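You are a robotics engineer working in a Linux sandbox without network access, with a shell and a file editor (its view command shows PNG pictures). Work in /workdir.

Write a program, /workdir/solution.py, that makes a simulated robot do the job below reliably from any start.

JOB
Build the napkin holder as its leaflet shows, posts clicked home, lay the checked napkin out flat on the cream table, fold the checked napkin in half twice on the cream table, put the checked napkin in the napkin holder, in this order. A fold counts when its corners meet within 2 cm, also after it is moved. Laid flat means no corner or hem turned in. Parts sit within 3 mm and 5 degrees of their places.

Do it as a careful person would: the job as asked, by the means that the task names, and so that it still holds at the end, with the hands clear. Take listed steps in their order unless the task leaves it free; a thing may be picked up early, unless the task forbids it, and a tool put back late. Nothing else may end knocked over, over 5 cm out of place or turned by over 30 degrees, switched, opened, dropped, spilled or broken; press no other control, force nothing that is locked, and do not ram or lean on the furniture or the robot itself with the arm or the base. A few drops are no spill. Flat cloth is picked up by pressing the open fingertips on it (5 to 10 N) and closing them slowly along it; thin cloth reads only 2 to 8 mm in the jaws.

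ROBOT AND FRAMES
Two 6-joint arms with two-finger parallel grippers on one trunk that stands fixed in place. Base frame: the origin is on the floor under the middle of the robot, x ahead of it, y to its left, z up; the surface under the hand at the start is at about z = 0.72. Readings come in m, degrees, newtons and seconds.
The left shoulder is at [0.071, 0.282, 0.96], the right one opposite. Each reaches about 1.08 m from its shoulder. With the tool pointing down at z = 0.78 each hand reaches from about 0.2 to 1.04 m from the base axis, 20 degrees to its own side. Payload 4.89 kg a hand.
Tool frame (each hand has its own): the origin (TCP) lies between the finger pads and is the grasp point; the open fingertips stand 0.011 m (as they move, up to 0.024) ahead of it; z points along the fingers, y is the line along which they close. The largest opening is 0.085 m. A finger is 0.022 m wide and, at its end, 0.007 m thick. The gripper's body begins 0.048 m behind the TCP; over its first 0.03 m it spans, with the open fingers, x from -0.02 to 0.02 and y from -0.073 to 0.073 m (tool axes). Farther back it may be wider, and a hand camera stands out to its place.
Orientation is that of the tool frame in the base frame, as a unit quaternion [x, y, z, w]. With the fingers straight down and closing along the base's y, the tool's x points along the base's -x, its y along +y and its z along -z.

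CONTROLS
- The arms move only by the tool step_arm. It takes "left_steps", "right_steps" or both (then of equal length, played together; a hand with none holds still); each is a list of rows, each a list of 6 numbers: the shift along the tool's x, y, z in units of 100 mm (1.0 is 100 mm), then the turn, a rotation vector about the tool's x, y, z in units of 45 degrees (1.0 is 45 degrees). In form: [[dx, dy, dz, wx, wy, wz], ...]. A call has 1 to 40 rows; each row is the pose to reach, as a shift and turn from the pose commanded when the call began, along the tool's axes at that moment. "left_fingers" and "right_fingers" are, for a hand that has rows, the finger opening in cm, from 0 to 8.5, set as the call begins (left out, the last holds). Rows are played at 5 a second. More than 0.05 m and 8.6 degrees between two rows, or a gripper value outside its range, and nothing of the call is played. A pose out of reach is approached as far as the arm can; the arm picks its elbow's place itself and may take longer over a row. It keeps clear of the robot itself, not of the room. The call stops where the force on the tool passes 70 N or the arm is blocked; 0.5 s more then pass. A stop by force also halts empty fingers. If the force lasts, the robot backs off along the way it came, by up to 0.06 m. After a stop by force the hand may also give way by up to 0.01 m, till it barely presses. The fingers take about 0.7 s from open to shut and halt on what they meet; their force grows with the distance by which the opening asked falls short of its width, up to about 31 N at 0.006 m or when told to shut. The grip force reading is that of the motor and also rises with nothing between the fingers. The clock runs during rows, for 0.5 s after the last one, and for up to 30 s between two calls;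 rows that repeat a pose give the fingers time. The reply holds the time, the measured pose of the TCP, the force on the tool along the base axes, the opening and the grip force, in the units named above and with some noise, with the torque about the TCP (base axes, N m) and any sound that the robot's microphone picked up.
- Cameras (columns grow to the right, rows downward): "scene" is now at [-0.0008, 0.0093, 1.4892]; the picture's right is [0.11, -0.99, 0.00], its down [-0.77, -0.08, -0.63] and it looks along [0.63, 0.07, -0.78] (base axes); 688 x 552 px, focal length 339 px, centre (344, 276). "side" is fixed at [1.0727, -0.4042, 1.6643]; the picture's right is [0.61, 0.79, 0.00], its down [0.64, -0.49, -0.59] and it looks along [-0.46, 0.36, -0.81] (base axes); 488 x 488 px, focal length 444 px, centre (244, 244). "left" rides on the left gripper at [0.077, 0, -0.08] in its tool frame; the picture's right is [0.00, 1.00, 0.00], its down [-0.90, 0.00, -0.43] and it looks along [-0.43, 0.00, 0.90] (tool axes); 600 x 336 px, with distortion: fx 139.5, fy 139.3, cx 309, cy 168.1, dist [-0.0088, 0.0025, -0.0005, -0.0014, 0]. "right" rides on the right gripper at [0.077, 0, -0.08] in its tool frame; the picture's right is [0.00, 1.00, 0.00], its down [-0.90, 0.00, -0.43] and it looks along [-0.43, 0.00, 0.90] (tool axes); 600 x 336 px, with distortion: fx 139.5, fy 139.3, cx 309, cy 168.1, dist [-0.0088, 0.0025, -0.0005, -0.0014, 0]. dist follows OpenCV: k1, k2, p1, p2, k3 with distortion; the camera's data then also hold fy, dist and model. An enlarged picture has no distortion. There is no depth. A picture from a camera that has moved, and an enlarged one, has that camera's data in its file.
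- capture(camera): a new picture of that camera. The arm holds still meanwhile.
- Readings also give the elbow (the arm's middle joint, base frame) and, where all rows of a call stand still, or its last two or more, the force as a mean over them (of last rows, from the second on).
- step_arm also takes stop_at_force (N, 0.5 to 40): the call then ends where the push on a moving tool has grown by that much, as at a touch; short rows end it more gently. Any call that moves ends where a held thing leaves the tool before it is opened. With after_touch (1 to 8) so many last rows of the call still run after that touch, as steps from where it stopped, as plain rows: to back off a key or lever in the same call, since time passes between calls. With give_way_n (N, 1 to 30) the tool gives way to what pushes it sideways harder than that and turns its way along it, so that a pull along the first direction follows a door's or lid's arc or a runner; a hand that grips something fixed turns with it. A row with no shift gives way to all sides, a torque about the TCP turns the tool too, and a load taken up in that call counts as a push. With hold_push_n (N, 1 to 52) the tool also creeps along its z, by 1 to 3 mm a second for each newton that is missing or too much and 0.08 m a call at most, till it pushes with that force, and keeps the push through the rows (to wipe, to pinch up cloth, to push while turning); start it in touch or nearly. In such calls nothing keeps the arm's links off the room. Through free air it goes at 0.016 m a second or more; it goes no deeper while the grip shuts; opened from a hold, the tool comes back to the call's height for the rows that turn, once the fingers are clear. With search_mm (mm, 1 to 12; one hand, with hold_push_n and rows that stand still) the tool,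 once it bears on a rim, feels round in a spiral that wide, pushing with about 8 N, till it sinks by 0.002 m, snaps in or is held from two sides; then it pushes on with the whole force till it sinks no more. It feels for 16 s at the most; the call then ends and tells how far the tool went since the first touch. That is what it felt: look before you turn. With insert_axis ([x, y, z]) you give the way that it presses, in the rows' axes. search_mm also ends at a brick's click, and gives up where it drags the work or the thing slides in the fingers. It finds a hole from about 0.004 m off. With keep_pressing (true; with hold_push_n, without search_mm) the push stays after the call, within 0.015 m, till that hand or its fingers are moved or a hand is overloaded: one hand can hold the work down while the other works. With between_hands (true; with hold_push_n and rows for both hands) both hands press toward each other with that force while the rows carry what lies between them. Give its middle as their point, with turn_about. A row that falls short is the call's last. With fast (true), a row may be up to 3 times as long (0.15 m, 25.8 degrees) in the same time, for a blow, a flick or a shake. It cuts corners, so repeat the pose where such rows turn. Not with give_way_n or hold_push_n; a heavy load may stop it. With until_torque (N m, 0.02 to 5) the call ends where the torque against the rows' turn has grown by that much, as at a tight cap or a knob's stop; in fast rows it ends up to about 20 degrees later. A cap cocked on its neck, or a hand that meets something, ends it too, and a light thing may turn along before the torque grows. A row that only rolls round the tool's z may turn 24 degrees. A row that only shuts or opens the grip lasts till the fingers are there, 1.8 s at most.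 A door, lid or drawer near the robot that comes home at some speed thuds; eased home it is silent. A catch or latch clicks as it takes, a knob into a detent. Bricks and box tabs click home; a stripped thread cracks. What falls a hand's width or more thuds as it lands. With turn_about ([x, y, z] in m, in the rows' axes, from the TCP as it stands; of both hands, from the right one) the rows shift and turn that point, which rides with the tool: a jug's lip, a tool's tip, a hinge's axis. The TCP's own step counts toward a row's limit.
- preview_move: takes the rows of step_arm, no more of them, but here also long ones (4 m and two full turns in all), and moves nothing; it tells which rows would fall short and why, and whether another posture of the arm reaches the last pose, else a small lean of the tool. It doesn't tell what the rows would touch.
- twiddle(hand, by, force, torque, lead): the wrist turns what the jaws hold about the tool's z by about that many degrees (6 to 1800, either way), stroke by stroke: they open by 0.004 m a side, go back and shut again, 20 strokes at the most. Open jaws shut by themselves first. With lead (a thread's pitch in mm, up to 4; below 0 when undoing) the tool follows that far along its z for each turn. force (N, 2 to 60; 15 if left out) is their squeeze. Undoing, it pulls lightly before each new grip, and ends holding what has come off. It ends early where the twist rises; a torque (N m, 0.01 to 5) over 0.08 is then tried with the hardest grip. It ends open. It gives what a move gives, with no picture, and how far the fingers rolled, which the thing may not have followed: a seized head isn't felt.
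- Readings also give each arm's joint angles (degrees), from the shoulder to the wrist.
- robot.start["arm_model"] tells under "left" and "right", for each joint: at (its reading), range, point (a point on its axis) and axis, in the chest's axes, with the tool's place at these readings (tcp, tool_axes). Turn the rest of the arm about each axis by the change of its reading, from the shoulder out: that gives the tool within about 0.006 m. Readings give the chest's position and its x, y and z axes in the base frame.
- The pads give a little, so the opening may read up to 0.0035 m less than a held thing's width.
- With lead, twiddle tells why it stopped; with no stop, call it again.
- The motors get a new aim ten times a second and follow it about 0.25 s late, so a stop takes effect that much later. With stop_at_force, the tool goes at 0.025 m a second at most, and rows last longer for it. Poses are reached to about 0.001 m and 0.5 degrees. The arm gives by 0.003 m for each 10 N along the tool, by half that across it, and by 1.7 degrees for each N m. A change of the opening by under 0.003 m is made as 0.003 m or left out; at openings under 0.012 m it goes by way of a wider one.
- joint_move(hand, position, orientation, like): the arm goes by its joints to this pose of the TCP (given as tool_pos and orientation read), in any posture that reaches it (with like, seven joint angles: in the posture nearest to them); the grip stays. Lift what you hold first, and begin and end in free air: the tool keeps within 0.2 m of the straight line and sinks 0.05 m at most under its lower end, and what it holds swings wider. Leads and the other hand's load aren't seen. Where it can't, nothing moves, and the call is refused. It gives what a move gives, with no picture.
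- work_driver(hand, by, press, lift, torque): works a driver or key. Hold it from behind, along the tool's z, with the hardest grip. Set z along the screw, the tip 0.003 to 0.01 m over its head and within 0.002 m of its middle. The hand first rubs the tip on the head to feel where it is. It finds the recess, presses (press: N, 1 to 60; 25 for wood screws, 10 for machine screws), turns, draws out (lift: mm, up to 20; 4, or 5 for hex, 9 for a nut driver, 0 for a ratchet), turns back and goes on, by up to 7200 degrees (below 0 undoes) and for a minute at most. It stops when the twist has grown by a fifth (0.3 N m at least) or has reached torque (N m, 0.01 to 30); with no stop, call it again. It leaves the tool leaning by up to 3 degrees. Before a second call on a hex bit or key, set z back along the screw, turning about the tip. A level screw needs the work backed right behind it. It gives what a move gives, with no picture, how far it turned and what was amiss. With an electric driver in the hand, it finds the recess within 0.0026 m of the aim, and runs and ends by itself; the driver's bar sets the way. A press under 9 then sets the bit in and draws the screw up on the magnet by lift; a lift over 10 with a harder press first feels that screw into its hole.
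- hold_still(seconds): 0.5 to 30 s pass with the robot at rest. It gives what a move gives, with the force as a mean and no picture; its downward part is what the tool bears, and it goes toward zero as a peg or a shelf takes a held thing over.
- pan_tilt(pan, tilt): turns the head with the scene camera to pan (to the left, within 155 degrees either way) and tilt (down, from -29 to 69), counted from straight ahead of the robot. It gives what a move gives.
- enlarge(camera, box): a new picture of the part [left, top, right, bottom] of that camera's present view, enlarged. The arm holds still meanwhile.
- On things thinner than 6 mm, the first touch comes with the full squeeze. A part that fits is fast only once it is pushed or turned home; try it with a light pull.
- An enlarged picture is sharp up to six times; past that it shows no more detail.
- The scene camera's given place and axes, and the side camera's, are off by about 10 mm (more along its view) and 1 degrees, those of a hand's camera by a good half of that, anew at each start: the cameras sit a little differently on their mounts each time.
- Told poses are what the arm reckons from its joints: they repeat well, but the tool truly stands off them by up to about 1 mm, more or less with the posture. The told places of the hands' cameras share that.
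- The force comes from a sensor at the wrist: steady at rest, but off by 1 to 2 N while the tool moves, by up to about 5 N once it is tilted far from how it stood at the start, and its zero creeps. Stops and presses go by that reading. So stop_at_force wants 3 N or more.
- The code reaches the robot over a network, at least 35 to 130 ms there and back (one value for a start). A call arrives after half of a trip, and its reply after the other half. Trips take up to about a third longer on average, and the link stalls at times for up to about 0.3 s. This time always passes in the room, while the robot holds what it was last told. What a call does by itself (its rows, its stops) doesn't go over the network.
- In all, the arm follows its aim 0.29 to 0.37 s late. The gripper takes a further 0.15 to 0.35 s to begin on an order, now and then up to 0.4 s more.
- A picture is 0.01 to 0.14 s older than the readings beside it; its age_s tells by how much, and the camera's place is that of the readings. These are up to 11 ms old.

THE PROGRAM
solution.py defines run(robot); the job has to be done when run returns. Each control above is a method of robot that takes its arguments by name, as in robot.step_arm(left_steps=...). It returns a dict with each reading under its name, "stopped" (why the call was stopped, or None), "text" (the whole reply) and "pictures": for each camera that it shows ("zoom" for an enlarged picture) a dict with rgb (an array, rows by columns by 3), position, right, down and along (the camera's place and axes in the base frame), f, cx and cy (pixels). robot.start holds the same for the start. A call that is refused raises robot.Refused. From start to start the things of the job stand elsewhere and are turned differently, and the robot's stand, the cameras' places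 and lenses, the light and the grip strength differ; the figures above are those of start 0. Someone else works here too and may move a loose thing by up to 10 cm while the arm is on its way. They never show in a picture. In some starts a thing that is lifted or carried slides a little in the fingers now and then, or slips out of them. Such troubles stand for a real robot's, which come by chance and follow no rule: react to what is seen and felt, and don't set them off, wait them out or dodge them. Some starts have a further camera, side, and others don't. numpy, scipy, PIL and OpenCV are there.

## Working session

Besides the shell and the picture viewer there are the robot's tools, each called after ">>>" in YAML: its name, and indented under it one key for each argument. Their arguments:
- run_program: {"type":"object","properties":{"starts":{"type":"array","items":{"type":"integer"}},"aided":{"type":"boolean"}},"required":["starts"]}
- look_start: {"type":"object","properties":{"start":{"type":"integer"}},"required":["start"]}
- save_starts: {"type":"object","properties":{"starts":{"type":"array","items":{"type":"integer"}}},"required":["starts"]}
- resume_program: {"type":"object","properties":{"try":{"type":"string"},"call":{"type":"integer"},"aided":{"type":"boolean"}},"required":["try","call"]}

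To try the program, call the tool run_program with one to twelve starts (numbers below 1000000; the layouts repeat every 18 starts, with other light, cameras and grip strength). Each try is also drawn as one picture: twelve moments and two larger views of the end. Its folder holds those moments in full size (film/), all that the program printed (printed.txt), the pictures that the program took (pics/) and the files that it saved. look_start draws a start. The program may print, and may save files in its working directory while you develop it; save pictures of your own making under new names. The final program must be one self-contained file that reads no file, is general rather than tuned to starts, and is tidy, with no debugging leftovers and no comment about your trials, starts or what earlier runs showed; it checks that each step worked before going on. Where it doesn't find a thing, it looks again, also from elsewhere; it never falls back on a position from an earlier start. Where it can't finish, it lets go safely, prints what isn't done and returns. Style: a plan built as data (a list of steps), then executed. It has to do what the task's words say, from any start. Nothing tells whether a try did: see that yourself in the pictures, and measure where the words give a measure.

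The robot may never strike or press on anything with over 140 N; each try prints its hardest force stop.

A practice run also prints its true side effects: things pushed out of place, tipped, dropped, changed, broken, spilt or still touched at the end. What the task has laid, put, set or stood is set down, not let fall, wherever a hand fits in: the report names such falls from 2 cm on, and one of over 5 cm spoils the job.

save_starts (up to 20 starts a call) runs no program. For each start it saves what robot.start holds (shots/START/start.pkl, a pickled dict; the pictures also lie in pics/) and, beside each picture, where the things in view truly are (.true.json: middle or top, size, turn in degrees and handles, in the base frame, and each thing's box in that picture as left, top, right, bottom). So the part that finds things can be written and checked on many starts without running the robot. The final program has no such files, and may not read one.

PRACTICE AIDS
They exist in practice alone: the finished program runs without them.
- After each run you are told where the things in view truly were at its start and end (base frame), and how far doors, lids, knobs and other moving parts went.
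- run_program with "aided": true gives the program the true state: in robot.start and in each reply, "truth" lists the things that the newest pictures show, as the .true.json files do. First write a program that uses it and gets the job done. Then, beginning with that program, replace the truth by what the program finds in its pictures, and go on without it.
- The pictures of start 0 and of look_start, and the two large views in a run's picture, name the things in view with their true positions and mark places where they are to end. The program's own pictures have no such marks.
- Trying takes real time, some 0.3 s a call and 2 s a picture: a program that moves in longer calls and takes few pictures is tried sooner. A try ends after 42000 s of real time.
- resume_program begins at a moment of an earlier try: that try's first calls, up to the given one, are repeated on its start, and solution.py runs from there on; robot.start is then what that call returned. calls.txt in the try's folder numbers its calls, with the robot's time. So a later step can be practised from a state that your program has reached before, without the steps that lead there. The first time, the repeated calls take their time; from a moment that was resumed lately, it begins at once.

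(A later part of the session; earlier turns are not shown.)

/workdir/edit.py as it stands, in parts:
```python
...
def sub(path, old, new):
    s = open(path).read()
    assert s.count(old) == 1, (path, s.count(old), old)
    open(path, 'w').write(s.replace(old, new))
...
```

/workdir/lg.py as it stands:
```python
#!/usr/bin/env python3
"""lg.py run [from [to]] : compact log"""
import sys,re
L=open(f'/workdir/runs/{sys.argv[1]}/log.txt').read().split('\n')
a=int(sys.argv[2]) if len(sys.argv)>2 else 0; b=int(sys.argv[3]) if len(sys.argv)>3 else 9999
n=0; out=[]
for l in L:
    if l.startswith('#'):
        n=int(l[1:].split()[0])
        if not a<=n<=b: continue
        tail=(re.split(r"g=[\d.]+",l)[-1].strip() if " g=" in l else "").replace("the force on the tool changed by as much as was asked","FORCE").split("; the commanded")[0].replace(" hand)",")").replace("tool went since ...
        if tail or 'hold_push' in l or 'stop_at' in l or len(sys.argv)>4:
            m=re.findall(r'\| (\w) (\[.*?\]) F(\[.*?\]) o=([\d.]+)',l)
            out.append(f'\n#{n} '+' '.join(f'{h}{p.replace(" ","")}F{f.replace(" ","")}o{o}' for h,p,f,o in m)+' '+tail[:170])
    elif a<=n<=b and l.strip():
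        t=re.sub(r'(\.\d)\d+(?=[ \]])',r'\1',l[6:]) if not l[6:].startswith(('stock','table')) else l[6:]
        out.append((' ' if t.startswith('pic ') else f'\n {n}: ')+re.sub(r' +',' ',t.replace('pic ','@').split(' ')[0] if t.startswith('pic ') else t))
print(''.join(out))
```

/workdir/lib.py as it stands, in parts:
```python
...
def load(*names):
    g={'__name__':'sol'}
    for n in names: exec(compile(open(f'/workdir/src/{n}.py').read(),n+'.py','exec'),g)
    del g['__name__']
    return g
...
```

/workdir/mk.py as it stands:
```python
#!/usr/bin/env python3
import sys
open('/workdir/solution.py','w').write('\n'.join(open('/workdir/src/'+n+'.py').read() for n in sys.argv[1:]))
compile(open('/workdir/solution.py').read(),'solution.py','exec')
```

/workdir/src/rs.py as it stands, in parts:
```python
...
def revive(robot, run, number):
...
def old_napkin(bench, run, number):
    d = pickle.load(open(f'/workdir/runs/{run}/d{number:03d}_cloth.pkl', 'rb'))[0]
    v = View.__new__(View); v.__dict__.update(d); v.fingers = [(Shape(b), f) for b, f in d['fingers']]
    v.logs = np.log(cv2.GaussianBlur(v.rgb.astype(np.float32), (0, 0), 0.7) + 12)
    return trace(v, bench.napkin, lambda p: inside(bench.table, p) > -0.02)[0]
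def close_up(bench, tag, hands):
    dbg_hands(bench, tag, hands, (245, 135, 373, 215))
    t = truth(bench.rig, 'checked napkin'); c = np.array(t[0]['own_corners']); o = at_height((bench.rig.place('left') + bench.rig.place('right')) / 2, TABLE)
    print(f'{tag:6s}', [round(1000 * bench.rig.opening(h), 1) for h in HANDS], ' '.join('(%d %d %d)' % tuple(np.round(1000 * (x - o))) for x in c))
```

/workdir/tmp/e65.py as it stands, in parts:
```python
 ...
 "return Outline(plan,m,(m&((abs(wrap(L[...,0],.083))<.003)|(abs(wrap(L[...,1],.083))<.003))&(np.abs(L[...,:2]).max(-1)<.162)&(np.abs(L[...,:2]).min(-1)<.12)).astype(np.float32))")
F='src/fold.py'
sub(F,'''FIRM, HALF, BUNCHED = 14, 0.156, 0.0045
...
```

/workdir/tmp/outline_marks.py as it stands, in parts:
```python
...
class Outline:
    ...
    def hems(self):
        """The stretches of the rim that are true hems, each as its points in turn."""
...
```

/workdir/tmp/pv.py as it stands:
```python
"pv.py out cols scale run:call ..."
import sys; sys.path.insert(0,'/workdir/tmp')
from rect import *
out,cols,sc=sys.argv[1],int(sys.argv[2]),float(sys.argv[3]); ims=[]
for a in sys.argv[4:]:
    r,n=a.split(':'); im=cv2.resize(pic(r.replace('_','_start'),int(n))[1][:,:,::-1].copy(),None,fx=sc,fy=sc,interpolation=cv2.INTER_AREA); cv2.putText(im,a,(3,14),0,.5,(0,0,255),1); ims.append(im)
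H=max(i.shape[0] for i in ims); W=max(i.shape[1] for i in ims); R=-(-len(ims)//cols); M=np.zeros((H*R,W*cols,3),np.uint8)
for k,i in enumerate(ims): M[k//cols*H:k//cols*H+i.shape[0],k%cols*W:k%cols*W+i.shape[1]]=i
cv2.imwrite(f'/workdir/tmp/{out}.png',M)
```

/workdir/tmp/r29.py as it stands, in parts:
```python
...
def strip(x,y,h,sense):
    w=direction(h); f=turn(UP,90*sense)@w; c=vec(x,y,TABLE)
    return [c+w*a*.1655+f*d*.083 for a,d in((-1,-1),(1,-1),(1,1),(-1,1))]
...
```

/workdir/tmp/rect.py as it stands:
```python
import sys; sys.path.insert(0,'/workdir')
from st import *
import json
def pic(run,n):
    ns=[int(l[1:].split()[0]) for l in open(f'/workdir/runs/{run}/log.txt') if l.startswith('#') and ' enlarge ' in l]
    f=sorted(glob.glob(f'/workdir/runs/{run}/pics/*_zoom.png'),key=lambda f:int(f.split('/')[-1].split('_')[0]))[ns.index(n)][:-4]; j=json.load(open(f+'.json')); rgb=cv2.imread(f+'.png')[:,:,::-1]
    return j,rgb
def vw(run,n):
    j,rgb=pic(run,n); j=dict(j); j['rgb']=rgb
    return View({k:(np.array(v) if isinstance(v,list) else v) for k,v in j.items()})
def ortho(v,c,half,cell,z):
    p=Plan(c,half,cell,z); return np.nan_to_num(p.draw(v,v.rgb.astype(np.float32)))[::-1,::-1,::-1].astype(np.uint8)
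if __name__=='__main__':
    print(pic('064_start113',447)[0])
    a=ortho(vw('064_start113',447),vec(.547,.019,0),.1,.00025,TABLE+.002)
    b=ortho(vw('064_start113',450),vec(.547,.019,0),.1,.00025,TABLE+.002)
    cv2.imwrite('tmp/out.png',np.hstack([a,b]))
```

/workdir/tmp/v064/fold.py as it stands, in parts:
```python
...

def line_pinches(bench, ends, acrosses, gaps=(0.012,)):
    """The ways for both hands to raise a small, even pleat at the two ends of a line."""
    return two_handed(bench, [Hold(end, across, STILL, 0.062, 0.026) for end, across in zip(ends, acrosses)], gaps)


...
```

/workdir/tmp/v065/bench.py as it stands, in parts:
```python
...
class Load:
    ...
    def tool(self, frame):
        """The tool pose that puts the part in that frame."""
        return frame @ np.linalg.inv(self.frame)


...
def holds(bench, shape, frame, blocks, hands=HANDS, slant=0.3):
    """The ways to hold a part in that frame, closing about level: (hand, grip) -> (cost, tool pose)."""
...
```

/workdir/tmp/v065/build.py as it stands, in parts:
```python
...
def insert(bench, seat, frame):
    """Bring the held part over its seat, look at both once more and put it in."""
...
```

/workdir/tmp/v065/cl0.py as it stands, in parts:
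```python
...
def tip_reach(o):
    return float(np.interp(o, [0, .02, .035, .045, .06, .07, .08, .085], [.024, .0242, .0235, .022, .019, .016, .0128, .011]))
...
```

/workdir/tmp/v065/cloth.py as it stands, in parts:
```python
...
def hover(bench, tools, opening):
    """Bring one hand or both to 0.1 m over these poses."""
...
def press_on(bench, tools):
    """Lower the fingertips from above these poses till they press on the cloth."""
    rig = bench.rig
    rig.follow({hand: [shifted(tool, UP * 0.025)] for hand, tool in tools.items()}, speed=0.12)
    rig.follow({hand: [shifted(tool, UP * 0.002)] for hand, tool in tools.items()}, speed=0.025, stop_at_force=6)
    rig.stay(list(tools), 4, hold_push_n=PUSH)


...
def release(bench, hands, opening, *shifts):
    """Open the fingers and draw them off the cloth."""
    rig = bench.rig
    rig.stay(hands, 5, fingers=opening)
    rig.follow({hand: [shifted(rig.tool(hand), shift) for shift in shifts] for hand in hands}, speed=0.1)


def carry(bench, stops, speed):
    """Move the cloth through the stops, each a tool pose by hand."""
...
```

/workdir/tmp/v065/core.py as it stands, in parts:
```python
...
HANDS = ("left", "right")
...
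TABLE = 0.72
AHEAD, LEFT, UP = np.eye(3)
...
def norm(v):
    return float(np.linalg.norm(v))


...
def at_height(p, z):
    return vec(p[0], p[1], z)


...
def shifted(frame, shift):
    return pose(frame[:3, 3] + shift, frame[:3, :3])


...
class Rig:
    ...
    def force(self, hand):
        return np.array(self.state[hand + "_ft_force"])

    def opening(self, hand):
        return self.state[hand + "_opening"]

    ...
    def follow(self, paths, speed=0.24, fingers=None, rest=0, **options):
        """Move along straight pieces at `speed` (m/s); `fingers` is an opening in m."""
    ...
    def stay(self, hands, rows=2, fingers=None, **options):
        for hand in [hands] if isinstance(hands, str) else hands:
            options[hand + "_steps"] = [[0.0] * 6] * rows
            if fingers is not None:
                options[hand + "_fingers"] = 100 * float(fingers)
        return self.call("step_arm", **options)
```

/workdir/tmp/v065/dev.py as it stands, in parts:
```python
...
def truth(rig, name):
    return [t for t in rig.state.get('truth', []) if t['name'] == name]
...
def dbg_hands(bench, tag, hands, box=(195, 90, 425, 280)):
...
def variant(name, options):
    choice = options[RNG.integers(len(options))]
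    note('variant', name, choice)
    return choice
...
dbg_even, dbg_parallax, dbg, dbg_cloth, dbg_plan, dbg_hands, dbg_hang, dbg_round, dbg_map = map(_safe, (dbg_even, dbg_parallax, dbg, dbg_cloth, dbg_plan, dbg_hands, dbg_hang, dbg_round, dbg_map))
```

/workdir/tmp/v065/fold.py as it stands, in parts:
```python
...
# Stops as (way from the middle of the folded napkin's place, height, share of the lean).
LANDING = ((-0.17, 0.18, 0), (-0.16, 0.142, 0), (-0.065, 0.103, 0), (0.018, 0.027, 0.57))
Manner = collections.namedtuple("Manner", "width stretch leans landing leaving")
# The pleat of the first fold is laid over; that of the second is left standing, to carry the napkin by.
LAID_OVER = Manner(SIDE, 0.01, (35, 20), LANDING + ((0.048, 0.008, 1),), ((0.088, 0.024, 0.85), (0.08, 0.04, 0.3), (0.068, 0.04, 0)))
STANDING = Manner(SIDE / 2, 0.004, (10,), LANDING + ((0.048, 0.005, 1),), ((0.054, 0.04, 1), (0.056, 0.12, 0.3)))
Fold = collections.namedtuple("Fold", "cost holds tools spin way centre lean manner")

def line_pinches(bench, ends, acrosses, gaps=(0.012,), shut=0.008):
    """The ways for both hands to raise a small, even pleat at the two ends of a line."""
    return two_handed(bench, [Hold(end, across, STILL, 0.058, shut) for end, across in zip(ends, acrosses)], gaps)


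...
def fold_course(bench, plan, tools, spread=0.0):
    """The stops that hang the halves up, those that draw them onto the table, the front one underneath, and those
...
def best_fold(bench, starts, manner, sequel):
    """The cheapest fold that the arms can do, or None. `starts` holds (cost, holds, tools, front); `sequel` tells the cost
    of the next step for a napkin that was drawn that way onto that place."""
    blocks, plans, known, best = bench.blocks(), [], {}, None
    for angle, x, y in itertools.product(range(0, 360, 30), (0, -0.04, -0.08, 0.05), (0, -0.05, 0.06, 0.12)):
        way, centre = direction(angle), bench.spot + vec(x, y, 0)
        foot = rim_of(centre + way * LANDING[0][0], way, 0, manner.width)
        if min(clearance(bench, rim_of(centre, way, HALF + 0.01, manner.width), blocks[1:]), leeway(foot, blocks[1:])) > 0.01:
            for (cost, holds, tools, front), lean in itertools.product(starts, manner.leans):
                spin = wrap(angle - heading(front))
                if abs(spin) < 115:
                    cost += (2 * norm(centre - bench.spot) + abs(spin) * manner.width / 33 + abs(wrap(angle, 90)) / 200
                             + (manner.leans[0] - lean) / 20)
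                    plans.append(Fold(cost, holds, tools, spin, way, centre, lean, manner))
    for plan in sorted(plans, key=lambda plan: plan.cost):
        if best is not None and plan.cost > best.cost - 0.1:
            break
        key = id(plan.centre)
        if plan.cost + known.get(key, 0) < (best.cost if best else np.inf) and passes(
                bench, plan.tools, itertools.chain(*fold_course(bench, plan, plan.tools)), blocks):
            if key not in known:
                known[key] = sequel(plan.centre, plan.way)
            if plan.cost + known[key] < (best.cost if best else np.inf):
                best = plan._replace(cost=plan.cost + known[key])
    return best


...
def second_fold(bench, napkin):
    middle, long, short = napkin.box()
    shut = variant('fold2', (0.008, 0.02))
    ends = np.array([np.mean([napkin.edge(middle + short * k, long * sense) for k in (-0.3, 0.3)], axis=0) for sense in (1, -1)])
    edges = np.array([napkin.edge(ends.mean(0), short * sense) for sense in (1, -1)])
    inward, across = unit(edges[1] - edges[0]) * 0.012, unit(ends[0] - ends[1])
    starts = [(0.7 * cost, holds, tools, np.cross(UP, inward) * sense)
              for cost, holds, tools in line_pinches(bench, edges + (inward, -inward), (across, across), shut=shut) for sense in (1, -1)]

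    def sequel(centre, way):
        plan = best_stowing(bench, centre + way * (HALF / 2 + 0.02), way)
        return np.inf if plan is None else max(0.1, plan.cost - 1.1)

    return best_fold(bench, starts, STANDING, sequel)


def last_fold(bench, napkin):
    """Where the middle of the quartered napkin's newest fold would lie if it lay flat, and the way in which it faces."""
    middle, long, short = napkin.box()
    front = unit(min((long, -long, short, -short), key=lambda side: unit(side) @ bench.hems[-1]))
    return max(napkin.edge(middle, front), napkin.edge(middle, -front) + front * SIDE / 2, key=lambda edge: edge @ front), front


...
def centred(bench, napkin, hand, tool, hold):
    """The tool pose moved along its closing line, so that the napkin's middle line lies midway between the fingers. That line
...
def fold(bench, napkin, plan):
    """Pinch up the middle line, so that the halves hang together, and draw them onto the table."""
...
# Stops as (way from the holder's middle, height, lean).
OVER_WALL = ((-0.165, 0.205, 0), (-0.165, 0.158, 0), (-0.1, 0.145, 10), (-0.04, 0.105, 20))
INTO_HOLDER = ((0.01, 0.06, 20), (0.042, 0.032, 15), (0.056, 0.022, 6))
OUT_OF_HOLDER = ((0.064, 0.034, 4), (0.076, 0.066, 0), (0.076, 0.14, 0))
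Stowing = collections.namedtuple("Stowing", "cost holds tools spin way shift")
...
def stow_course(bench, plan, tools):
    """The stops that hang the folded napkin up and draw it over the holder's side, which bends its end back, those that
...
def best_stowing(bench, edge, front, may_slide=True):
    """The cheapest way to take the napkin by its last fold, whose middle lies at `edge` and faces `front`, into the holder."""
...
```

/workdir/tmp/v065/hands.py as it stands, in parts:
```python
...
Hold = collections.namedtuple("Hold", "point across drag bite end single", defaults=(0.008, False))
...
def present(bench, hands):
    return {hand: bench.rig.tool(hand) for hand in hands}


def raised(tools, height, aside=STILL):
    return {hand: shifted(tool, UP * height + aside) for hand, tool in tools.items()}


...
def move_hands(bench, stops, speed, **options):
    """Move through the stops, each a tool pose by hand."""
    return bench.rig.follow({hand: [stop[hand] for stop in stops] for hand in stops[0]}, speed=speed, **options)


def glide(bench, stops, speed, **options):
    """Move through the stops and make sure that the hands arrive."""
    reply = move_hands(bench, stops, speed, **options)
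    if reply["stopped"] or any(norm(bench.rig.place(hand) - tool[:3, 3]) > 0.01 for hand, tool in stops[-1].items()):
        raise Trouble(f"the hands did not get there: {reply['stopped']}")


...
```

View /workdir/tmp/a.png

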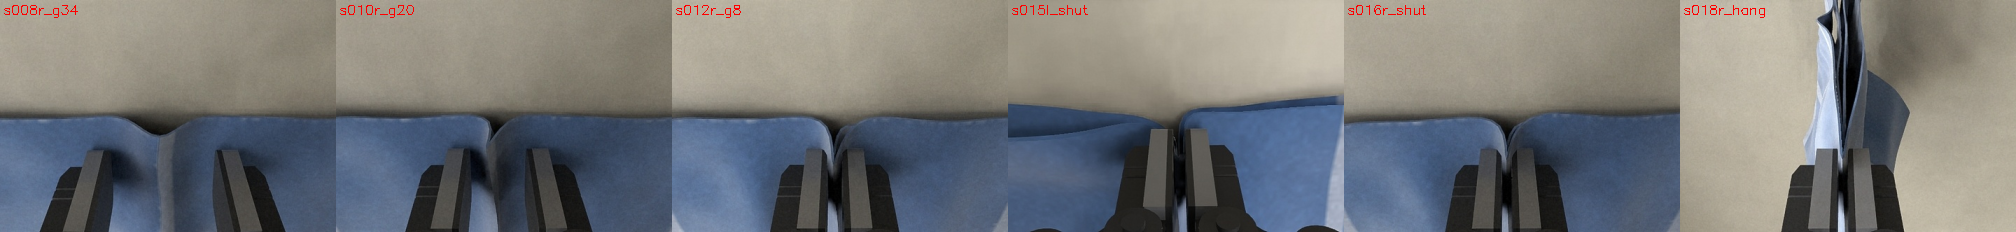

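```bash
cd /workdir; cat >> src/rs.py <<'EOF'
def queued():
    lines = open('/workdir/tmp/queue.txt').read().strip().split('\n')
    open('/workdir/tmp/queue.txt', 'w').write('\n'.join(lines[1:]))
    print(lines[0]); exec(lines[0], globals())
EOF
cat > src/x1.py <<'EOF'
RUN, PIC = '065_start124', 99
BITE, GAPS, FORCE, RISE, OFF = 0.046, (0.008,), 14, 0.0, 0.0
def run(robot):
    queued()
    bench = revive(robot, RUN, PIC); rig = bench.rig; napkin = old_napkin(bench, RUN, PIC)
    globals()['variant'] = lambda n, o: o[0]
    plan = second_fold(bench, napkin); holds = plan.holds
    tools = {h: centred(bench, napkin, h, t, holds[h]) for h, t in plan.tools.items()}
    tools = {h: shifted(t, t[:3, 2] * (tip_reach(0.058) - tip_reach(BITE)) + holds[h].across * OFF) for h, t in tools.items()}
    opn = [max(HANDS, key=lambda h: holds[h].point @ bench.hems[0])]
    glide(bench, [raised(tools, 0.04)], 0.15, fingers=BITE)
    press_on(bench, tools, FORCE, -bench.hems[0] * 0.008)
    for gap in GAPS:
        rig.stay(HANDS, 4, fingers=gap, hold_push_n=FORCE)
        close_up(bench, f'g{gap*1000:.0f}', opn)
    rig.follow({h: [shifted(rig.tool(h), UP * (0.00065 * max(rig.force(h)[2] - 1.5, FORCE - 2) + RISE))] for h in HANDS})
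    rig.stay(HANDS, 4, fingers=0)
    close_up(bench, 'shut', HANDS)
    carry(bench, [next(fold_course(bench, plan, present(bench, HANDS))[0])], 0.12)
    close_up(bench, 'hang', opn)
EOF
./mk.py core eye fit find outline bench build hands room flat fold dev rs x1
printf 'BITE=.046\nBITE=.046;OFF=.003\nBITE=.038\nBITE=.046;FORCE=24\n' > tmp/queue.txt
```

```text
(no output)
```

>>> resume_program:
  try: "065_start124"
  call: 568
  aided: true

```text
start 124: the program ran to its end; ended at 1119 s after 14 calls; force stops 0; side effects: nh napkin is still touched; picture: runs/067_start124/film.png
truly, at the start (base frame, m): oak slat middle [0.374, 0.002, 0.736], turned -88.0 degrees; oak slat middle [0.326, -0.004, 0.736], turned -81.0 degrees; oak slat middle [0.554, -0.183, 0.736], turned 1.0 degrees; oak slat middle [0.588, -0.219, 0.736], turned -2.0 degrees; grooved post middle [0.526, -0.322, 0.735], turned 172.0 degrees; grooved post middle [0.519, -0.401, 0.735], turned -72.0 degrees; grooved post middle [0.34, -0.163, 0.735], turned -143.0 degrees; grooved post middle [0.412, -0.275, 0.735], turned -113.0 degrees; checked napkin middle [0.569, 0.338, 0.741], its own corners [[0.517, 0.345, 0.734], [0.577, 0.25, 0.722], [0.649, 0.351, 0.721], [0.518, 0.461, 0.721]], 20% lying open; cream table top [0.635, -0.32, 0.72], turned -90.0 degrees; napkin holder top [0.54, -0.005, 0.732], turned -90.0 degrees; napkin holder leaflet middle [0.821, -0.305, 0.853], turned -93.0 degrees; napkin holder middle [0.54, -0.005, 0.73], turned -90.0 degrees
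truly, at the end (base frame, m): oak slat middle [0.513, -0.14, 0.76], turned 179.0 degrees; oak slat middle [0.511, -0.361, 0.76], turned 0.0 degrees; oak slat middle [0.403, -0.249, 0.76], turned -90.0 degrees; oak slat middle [0.622, -0.25, 0.76], turned 90.0 degrees; grooved post middle [0.623, -0.141, 0.756], turned 179.0 degrees; grooved post middle [0.622, -0.361, 0.756], turned 90.0 degrees; grooved post middle [0.402, -0.359, 0.756], turned -1.0 degrees; grooved post middle [0.403, -0.139, 0.756], turned -92.0 degrees; checked napkin middle [0.646, 0.166, 0.826], its own corners [[0.652, 0.088, 0.744], [0.644, 0.088, 0.747], [0.63, 0.089, 0.751], [0.659, 0.091, 0.751]], 6% lying open; cream table top [0.635, -0.32, 0.72], turned -90.0 degrees; napkin holder top [0.513, -0.25, 0.732], turned -90.0 degrees; napkin holder middle [0.513, -0.25, 0.73], turned -90.0 degrees
BITE=.046
g8     [6.3, 5.3] (151 -79 2) (-151 -72 2) (-150 -72 3) (145 -79 3)
shut   [3.6, 3.2] (151 -79 2) (-151 -72 1) (-151 -72 2) (145 -79 3)
hang   [3.6, 3.2] (5 -76 24) (-2 -76 27) (-12 -76 31) (14 -72 32)
```

>>> resume_program:
  try: "065_start124"
  call: 568
  aided: true

```text
start 124: the program ran to its end; ended at 1125 s after 14 calls; force stops 0; side effects: nh napkin is still touched; picture: runs/068_start124/film.png
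truly, at the start (base frame, m): oak slat middle [0.374, 0.002, 0.736], turned -88.0 degrees; oak slat middle [0.326, -0.004, 0.736], turned -81.0 degrees; oak slat middle [0.554, -0.183, 0.736], turned 1.0 degrees; oak slat middle [0.588, -0.219, 0.736], turned -2.0 degrees; grooved post middle [0.526, -0.322, 0.735], turned 172.0 degrees; grooved post middle [0.519, -0.401, 0.735], turned -72.0 degrees; grooved post middle [0.34, -0.163, 0.735], turned -143.0 degrees; grooved post middle [0.412, -0.275, 0.735], turned -113.0 degrees; checked napkin middle [0.569, 0.338, 0.741], its own corners [[0.517, 0.345, 0.734], [0.577, 0.25, 0.722], [0.649, 0.351, 0.721], [0.518, 0.461, 0.721]], 20% lying open; cream table top [0.635, -0.32, 0.72], turned -90.0 degrees; napkin holder top [0.54, -0.005, 0.732], turned -90.0 degrees; napkin holder leaflet middle [0.821, -0.305, 0.853], turned -93.0 degrees; napkin holder middle [0.54, -0.005, 0.73], turned -90.0 degrees
truly, at the end (base frame, m): oak slat middle [0.513, -0.14, 0.76], turned 179.0 degrees; oak slat middle [0.511, -0.361, 0.76], turned 0.0 degrees; oak slat middle [0.403, -0.249, 0.76], turned -90.0 degrees; oak slat middle [0.622, -0.25, 0.76], turned 90.0 degrees; grooved post middle [0.623, -0.141, 0.756], turned 179.0 degrees; grooved post middle [0.622, -0.361, 0.756], turned 90.0 degrees; grooved post middle [0.402, -0.359, 0.756], turned -1.0 degrees; grooved post middle [0.403, -0.139, 0.756], turned -92.0 degrees; checked napkin middle [0.648, 0.168, 0.829], its own corners [[0.651, 0.096, 0.743], [0.645, 0.088, 0.747], [0.635, 0.087, 0.751], [0.659, 0.103, 0.752]], 6% lying open; cream table top [0.635, -0.32, 0.72], turned -90.0 degrees; napkin holder top [0.513, -0.25, 0.732], turned -90.0 degrees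; napkin holder middle [0.513, -0.25, 0.73], turned -90.0 degrees
BITE=.046;OFF=.003
g8     [11.1, 10.1] (148 -73 2) (-153 -72 2) (-153 -72 3) (140 -75 3)
shut   [9.7, 3.6] (150 -72 2) (-152 -74 1) (-152 -74 2) (139 -75 3)
hang   [9.7, 3.6] (4 -67 23) (-2 -75 27) (-12 -77 31) (11 -60 32)
```

>>> resume_program:
  try: "065_start124"
  call: 568
  aided: true

```text
start 124: the program ran to its end; ended at 1118 s after 14 calls; force stops 0; side effects: nh napkin is still touched; picture: runs/069_start124/film.png
truly, at the start (base frame, m): oak slat middle [0.374, 0.002, 0.736], turned -88.0 degrees; oak slat middle [0.326, -0.004, 0.736], turned -81.0 degrees; oak slat middle [0.554, -0.183, 0.736], turned 1.0 degrees; oak slat middle [0.588, -0.219, 0.736], turned -2.0 degrees; grooved post middle [0.526, -0.322, 0.735], turned 172.0 degrees; grooved post middle [0.519, -0.401, 0.735], turned -72.0 degrees; grooved post middle [0.34, -0.163, 0.735], turned -143.0 degrees; grooved post middle [0.412, -0.275, 0.735], turned -113.0 degrees; checked napkin middle [0.569, 0.338, 0.741], its own corners [[0.517, 0.345, 0.734], [0.577, 0.25, 0.722], [0.649, 0.351, 0.721], [0.518, 0.461, 0.721]], 20% lying open; cream table top [0.635, -0.32, 0.72], turned -90.0 degrees; napkin holder top [0.54, -0.005, 0.732], turned -90.0 degrees; napkin holder leaflet middle [0.821, -0.305, 0.853], turned -93.0 degrees; napkin holder middle [0.54, -0.005, 0.73], turned -90.0 degrees
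truly, at the end (base frame, m): oak slat middle [0.513, -0.14, 0.76], turned 179.0 degrees; oak slat middle [0.511, -0.361, 0.76], turned 0.0 degrees; oak slat middle [0.403, -0.249, 0.76], turned -90.0 degrees; oak slat middle [0.622, -0.25, 0.76], turned 90.0 degrees; grooved post middle [0.623, -0.141, 0.756], turned 179.0 degrees; grooved post middle [0.622, -0.361, 0.756], turned 90.0 degrees; grooved post middle [0.402, -0.359, 0.756], turned -1.0 degrees; grooved post middle [0.403, -0.139, 0.756], turned -92.0 degrees; checked napkin middle [0.646, 0.165, 0.827], its own corners [[0.651, 0.089, 0.744], [0.64, 0.086, 0.748], [0.625, 0.088, 0.752], [0.658, 0.09, 0.752]], 6% lying open; cream table top [0.635, -0.32, 0.72], turned -90.0 degrees; napkin holder top [0.513, -0.25, 0.732], turned -90.0 degrees; napkin holder middle [0.513, -0.25, 0.73], turned -90.0 degrees
BITE=.038
g8     [6.7, 6.3] (152 -79 2) (-151 -72 2) (-151 -72 3) (145 -79 3)
shut   [3.6, 2.7] (153 -79 2) (-151 -72 1) (-150 -72 2) (146 -79 3)
hang   [3.6, 2.7] (5 -74 24) (-2 -77 28) (-16 -76 32) (15 -72 32)
```

>>> resume_program:
  try: "065_start124"
  call: 568
  aided: true

```text
start 124: the program ran to its end; ended at 1125 s after 14 calls; force stops 0; side effects: nh napkin is still touched; picture: runs/070_start124/film.png
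truly, at the start (base frame, m): oak slat middle [0.374, 0.002, 0.736], turned -88.0 degrees; oak slat middle [0.326, -0.004, 0.736], turned -81.0 degrees; oak slat middle [0.554, -0.183, 0.736], turned 1.0 degrees; oak slat middle [0.588, -0.219, 0.736], turned -2.0 degrees; grooved post middle [0.526, -0.322, 0.735], turned 172.0 degrees; grooved post middle [0.519, -0.401, 0.735], turned -72.0 degrees; grooved post middle [0.34, -0.163, 0.735], turned -143.0 degrees; grooved post middle [0.412, -0.275, 0.735], turned -113.0 degrees; checked napkin middle [0.569, 0.338, 0.741], its own corners [[0.517, 0.345, 0.734], [0.577, 0.25, 0.722], [0.649, 0.351, 0.721], [0.518, 0.461, 0.721]], 20% lying open; cream table top [0.635, -0.32, 0.72], turned -90.0 degrees; napkin holder top [0.54, -0.005, 0.732], turned -90.0 degrees; napkin holder leaflet middle [0.821, -0.305, 0.853], turned -93.0 degrees; napkin holder middle [0.54, -0.005, 0.73], turned -90.0 degrees
truly, at the end (base frame, m): oak slat middle [0.513, -0.14, 0.76], turned 179.0 degrees; oak slat middle [0.511, -0.361, 0.76], turned 0.0 degrees; oak slat middle [0.403, -0.249, 0.76], turned -90.0 degrees; oak slat middle [0.622, -0.25, 0.76], turned 90.0 degrees; grooved post middle [0.623, -0.141, 0.756], turned 179.0 degrees; grooved post middle [0.622, -0.361, 0.756], turned 90.0 degrees; grooved post middle [0.402, -0.359, 0.756], turned -1.0 degrees; grooved post middle [0.403, -0.139, 0.756], turned -92.0 degrees; checked napkin middle [0.645, 0.166, 0.827], its own corners [[0.652, 0.088, 0.745], [0.644, 0.089, 0.747], [0.626, 0.087, 0.753], [0.66, 0.09, 0.752]], 6% lying open; cream table top [0.635, -0.32, 0.72], turned -90.0 degrees; napkin holder top [0.513, -0.25, 0.732], turned -90.0 degrees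; napkin holder middle [0.513, -0.25, 0.73], turned -90.0 degrees
BITE=.046;FORCE=24
g8     [6.1, 6.1] (150 -78 2) (-151 -72 2) (-151 -72 3) (144 -79 3)
shut   [5.3, 3.2] (151 -78 2) (-151 -72 1) (-150 -73 2) (145 -79 3)
hang   [5.3, 3.2] (7 -75 25) (-1 -75 27) (-16 -78 33) (15 -74 33)
```

```bash
cd /workdir; python3 - <<'EOF'
import pickle,numpy as np,re
for s,k,n in ((127,90,591),(131,85,581),(130,85,480),(124,102,612),(129,96,563)):
    d=f'runs/065_start{s}'; c=(np.array(pickle.load(open(f'{d}/d{k:03d}_state.pk','rb'))['truth']['own_corners'])-(0,0,.72))*1000
    L=open(d+'/log.txt').read().split('\n'); i=[j for j,l in enumerate(L) if l.startswith(f'#{n} ')][0]
    e=np.array(eval(re.search(r'(\[\[.*?\]\])',L[i+1])[1])); print(s,(e-c).round().astype(int).tolist())
EOF
python3 lg.py 065_start127 583 592 | cut -c1-200; python3 tmp/pv.py a 3 1 065_127:584 065_131:574 065_130:470 065_124:605 065_129:556 065_126:675
```

```text
127 [[0, 0, -2], [-11, 5, 0], [-10, 6, 0], [-10, 7, 0]]
131 [[-3, -2, -3], [-13, 3, 0], [-13, 3, 0], [-9, 4, 1]]
130 [[-3, 1, 0], [-10, -2, 0], [-11, -2, 0], [15, 9, -1]]
124 [[-6, 5, 0], [-6, 4, 0], [-6, 5, 0], [-7, 5, 0]]
129 [[-6, 1, 0], [-2, 0, 0], [1, -1, 0], [-6, 1, -1]]

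 584: unmoved 0 43
#586 l[0.8045,0.0875,0.7471]F[-0.4,1.1,0.0]o0.0464 r[0.7992,-0.0349,0.7455]F[-0.4,-0.4,0.3]o0.046 
#587 l[0.8045,0.0868,0.7441]F[-1.4,3.3,5.2]o0.0464 r[0.7995,-0.0349,0.7425]F[-1.5,-0.8,7.2]o0.046 
#588 l[0.7842,0.0878,0.7476]F[1.2,-0.3,4.6]o0.008 r[0.7796,-0.0334,0.7459]F[1.8,0.7,6.3]o0.0099 
 590: pinch [(0.0023, 23.9), (0.003, 14.7)]
 591: shut o 0.0 [[644, -47, 2], [638, -46, 1], [629, -38, 2], [628, -43, 3]] d [6, 12, 5, 17, 17, 11] tool []
 592: shut o 0.0 [[644, -47, 2], [638, -46, 1], [629, -38, 2], [628, -43, 3]] d [6, 12, 5, 17, 17, 11] tool []
```

View /workdir/tmp/a.png

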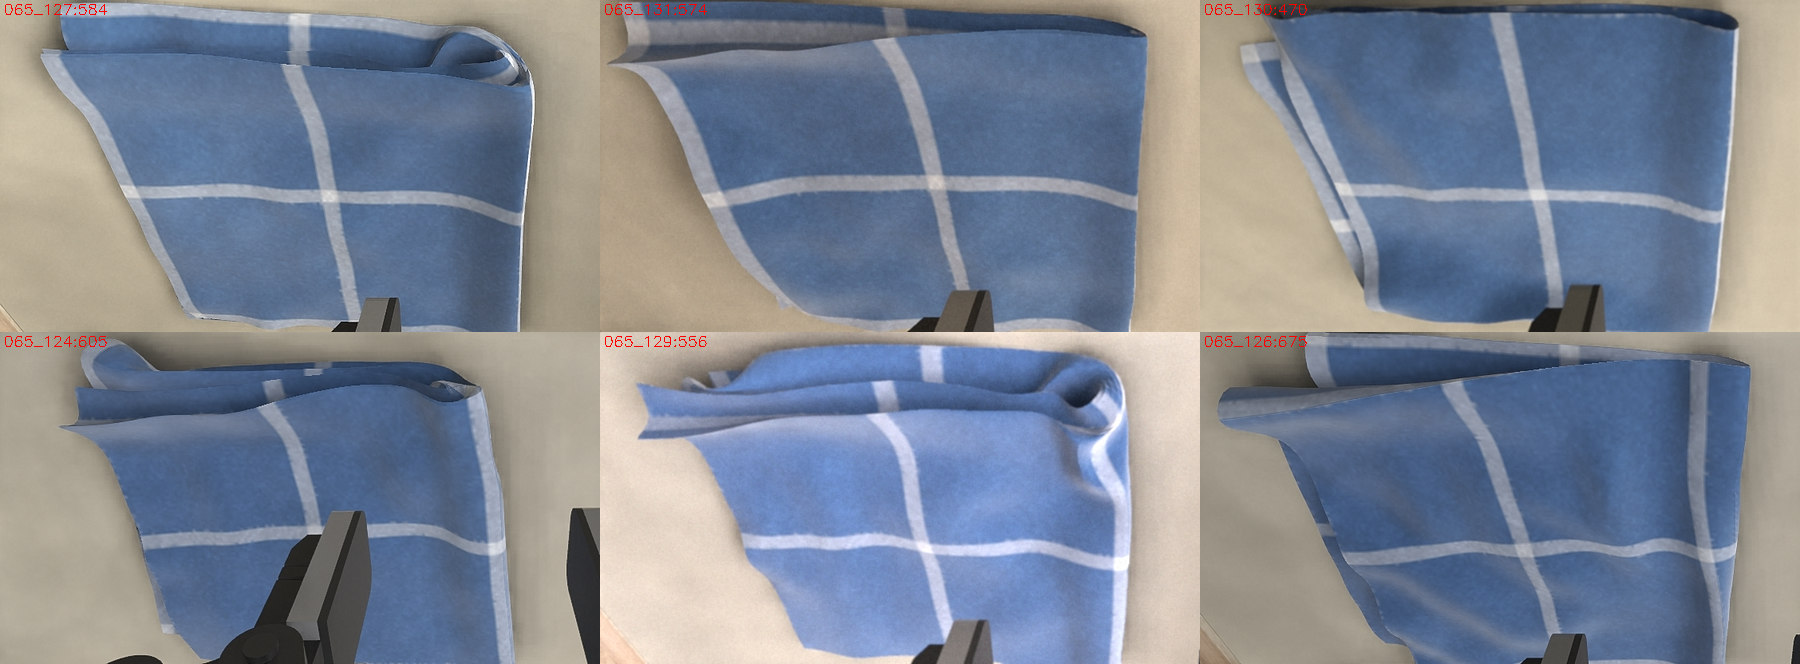

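```bash
cd /workdir; cat > tmp/e71.py <<'EOF'
import sys; sys.path.insert(0,'/workdir')
from edit import *
F='src/fold.py'
sub(F,'LANDING = ((-0.17, 0.18, 0), (-0.16, 0.142, 0), (-0.065, 0.103, 0), (0.018, 0.027, 0.57))','LANDING = ((-0.17, 0.188, 0), (-0.16, 0.15, 0), (-0.06, 0.109, 0), (0.026, 0.028, 0.57))')
sub(F,'LANDING + ((0.048, 0.008, 1),), ((0.088, 0.024, 0.85), (0.08, 0.04, 0.3), (0.068, 0.04, 0)))','LANDING + ((0.057, 0.008, 1),), ((0.09, 0.022, 0.85), (0.082, 0.04, 0.3), (0.07, 0.04, 0)))')
sub(F,'(10,), LANDING + ((0.048, 0.005, 1),), ((0.054, 0.04, 1), (0.056, 0.12, 0.3)))','(-30, -15), LANDING + ((0.057, 0.004, 1), (0.057, 0.006, 0)), ((0.057, 0.12, 0),))')
sub(F,'+ (manner.leans[0] - lean) / 20','+ abs(manner.leans[0] - lean) / 20')
sub(F,', gaps=(0.012,), shut=0.008):',', gaps=(0.012,)):')
sub(F,'STILL, 0.058, shut)','STILL, 0.038)')
sub(F,"    shut = variant('fold2', (0.008, 0.02))\n",'')
sub(F,', shut=shut)',')')
sub(F,'((-0.165, 0.205, 0), (-0.165, 0.158, 0), (-0.1, 0.145, 10), (-0.04, 0.105, 20))','((-0.165, 0.22, 0), (-0.165, 0.175, 0), (-0.1, 0.16, 10), (-0.03, 0.112, 20))')
sub(F,'((0.01, 0.06, 20), (0.042, 0.032, 15), (0.056, 0.022, 6))','((0.022, 0.064, 20), (0.052, 0.036, 12), (0.066, 0.022, 4))')
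sub(F,'((0.064, 0.034, 4), (0.076, 0.066, 0), (0.076, 0.14, 0))','((0.07, 0.034, 2), (0.076, 0.066, 0), (0.076, 0.14, 0))')
EOF
python3 tmp/e71.py; cat > src/x2.py <<'EOF'
RUN, PIC = '065_start124', 99
GAPE, DZ = 0.036, -0.001
def wide(bench, tag, hands):
    dbg_hands(bench, tag, hands)
    t = truth(bench.rig, 'checked napkin'); c = np.array(t[0]['own_corners']); o = at_height(c.mean(0), TABLE)
    print(f'{tag:6s}', [round(1000 * bench.rig.opening(h), 1) for h in HANDS], ' '.join('(%d %d %d)' % tuple(np.round(1000 * (x - o))) for x in c), (1000 * o[:2]).round(), t[0]['top_z'], round(1000 * max(norm(a - b) for a in c for b in c)))
def run(robot):
    queued()
    bench = revive(robot, RUN, PIC); rig = bench.rig; napkin = old_napkin(bench, RUN, PIC)
    plan = second_fold(bench, napkin); G = globals(); hov, rel, kept = hover, release, {}
    def rel2(b, o, s): kept.update(present(b, HANDS)); wide(b, 'down', HANDS); rel(b, o, [raised(present(b, HANDS), 0.04)]); wide(b, 'loose', HANDS); move_hands(b, s[-1:], 0.1)
    G['hover'] = lambda b, t, h: glide(b, [raised(t, 0.1)], 0.15, fingers=0.038); G['release'] = rel2
    napkin = fold(bench, napkin, plan); G['hover'], G['release'] = hov, rel
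    plan = best_stowing(bench, *last_fold(bench, napkin), may_slide=False)
    hover(bench, kept, {h: Hold(0, 0, 0, GAPE) for h in HANDS})
    glide(bench, [raised(kept, 0.03)], 0.12); glide(bench, [raised(kept, DZ)], 0.04); wide(bench, 'at', HANDS)
    rig.stay(HANDS, 5, fingers=0); wide(bench, 'shut', HANDS)
    lifting, landing, leaving = map(list, stow_course(bench, plan, present(bench, HANDS)))
    carry(bench, lifting, 0.1); wide(bench, 'hang', HANDS)
    carry(bench, landing, 0.025, stop_at_force=15); wide(bench, 'in', HANDS)
    bench.pinches = list(HANDS); release(bench, 0.022, leaving); wide(bench, 'end', HANDS)
EOF
./mk.py core eye fit find outline bench build hands room flat fold dev rs x2; echo 'pass' > tmp/queue.txt
```

```text
(no output)
```

>>> resume_program:
  try: "065_start124"
  call: 568
  aided: true

```text
start 124: the program ran to its end; ended at 1199 s after 52 calls; force stops 0; side effects: none; picture: runs/071_start124/film.png
truly, at the start (base frame, m): oak slat middle [0.374, 0.002, 0.736], turned -88.0 degrees; oak slat middle [0.326, -0.004, 0.736], turned -81.0 degrees; oak slat middle [0.554, -0.183, 0.736], turned 1.0 degrees; oak slat middle [0.588, -0.219, 0.736], turned -2.0 degrees; grooved post middle [0.526, -0.322, 0.735], turned 172.0 degrees; grooved post middle [0.519, -0.401, 0.735], turned -72.0 degrees; grooved post middle [0.34, -0.163, 0.735], turned -143.0 degrees; grooved post middle [0.412, -0.275, 0.735], turned -113.0 degrees; checked napkin middle [0.569, 0.338, 0.741], its own corners [[0.517, 0.345, 0.734], [0.577, 0.25, 0.722], [0.649, 0.351, 0.721], [0.518, 0.461, 0.721]], 20% lying open; cream table top [0.635, -0.32, 0.72], turned -90.0 degrees; napkin holder top [0.54, -0.005, 0.732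], turned -90.0 degrees; napkin holder leaflet middle [0.821, -0.305, 0.853], turned -93.0 degrees; napkin holder middle [0.54, -0.005, 0.73], turned -90.0 degrees
truly, at the end (base frame, m): oak slat middle [0.513, -0.14, 0.76], turned 179.0 degrees; oak slat middle [0.511, -0.361, 0.76], turned 0.0 degrees; oak slat middle [0.403, -0.249, 0.76], turned -90.0 degrees; oak slat middle [0.622, -0.25, 0.76], turned 90.0 degrees; grooved post middle [0.623, -0.141, 0.756], turned 179.0 degrees; grooved post middle [0.622, -0.361, 0.756], turned 90.0 degrees; grooved post middle [0.402, -0.359, 0.756], turned -1.0 degrees; grooved post middle [0.403, -0.139, 0.756], turned -92.0 degrees; checked napkin middle [0.517, -0.244, 0.735], its own corners [[0.422, -0.31, 0.733], [0.425, -0.308, 0.743], [0.438, -0.321, 0.733], [0.435, -0.315, 0.733]], 25% lying open; cream table top [0.635, -0.32, 0.72], turned -90.0 degrees; napkin holder top [0.513, -0.25, 0.732], turned -90.0 degrees; napkin holder middle [0.513, -0.25, 0.73], turned -90.0 degrees; napkin holder leaflet middle [0.821, -0.305, 0.853], turned -93.0 degrees
truly, parts that move: left front window handle turns from 0 (shut) to 90 (open) degrees: 0 at the start, 0 to 0 on the way, 0 at the end
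pass
down   [3.6, 2.7] (-3 1 1) (-5 0 2) (-4 -2 2) (12 0 1) [560.  98.] 0.743 17
loose  [21.6, 21.6] (-3 1 1) (-5 0 2) (-4 -2 2) (12 0 1) [560.  97.] 0.746 17
at     [36.3, 35.7] (-3 1 1) (-5 0 2) (-4 -2 2) (12 0 1) [560.  97.] 0.745 17
shut   [4.0, 2.7] (-6 1 1) (-7 4 8) (3 -4 3) (9 -2 1) [562. 102.] 0.747 18
hang   [3.6, 2.7] (-2 3 5) (-7 6 10) (-1 -6 24) (11 -2 16) [ 381. -315.] 0.858 21
in     [3.6, 2.7] (-8 3 13) (-5 6 23) (8 -7 13) (5 -2 13) [ 430. -313.] 0.765 21
end    [21.6, 21.6] (-8 4 13) (-5 6 23) (8 -8 13) (5 -2 13) [ 430. -314.] 0.752 21
```

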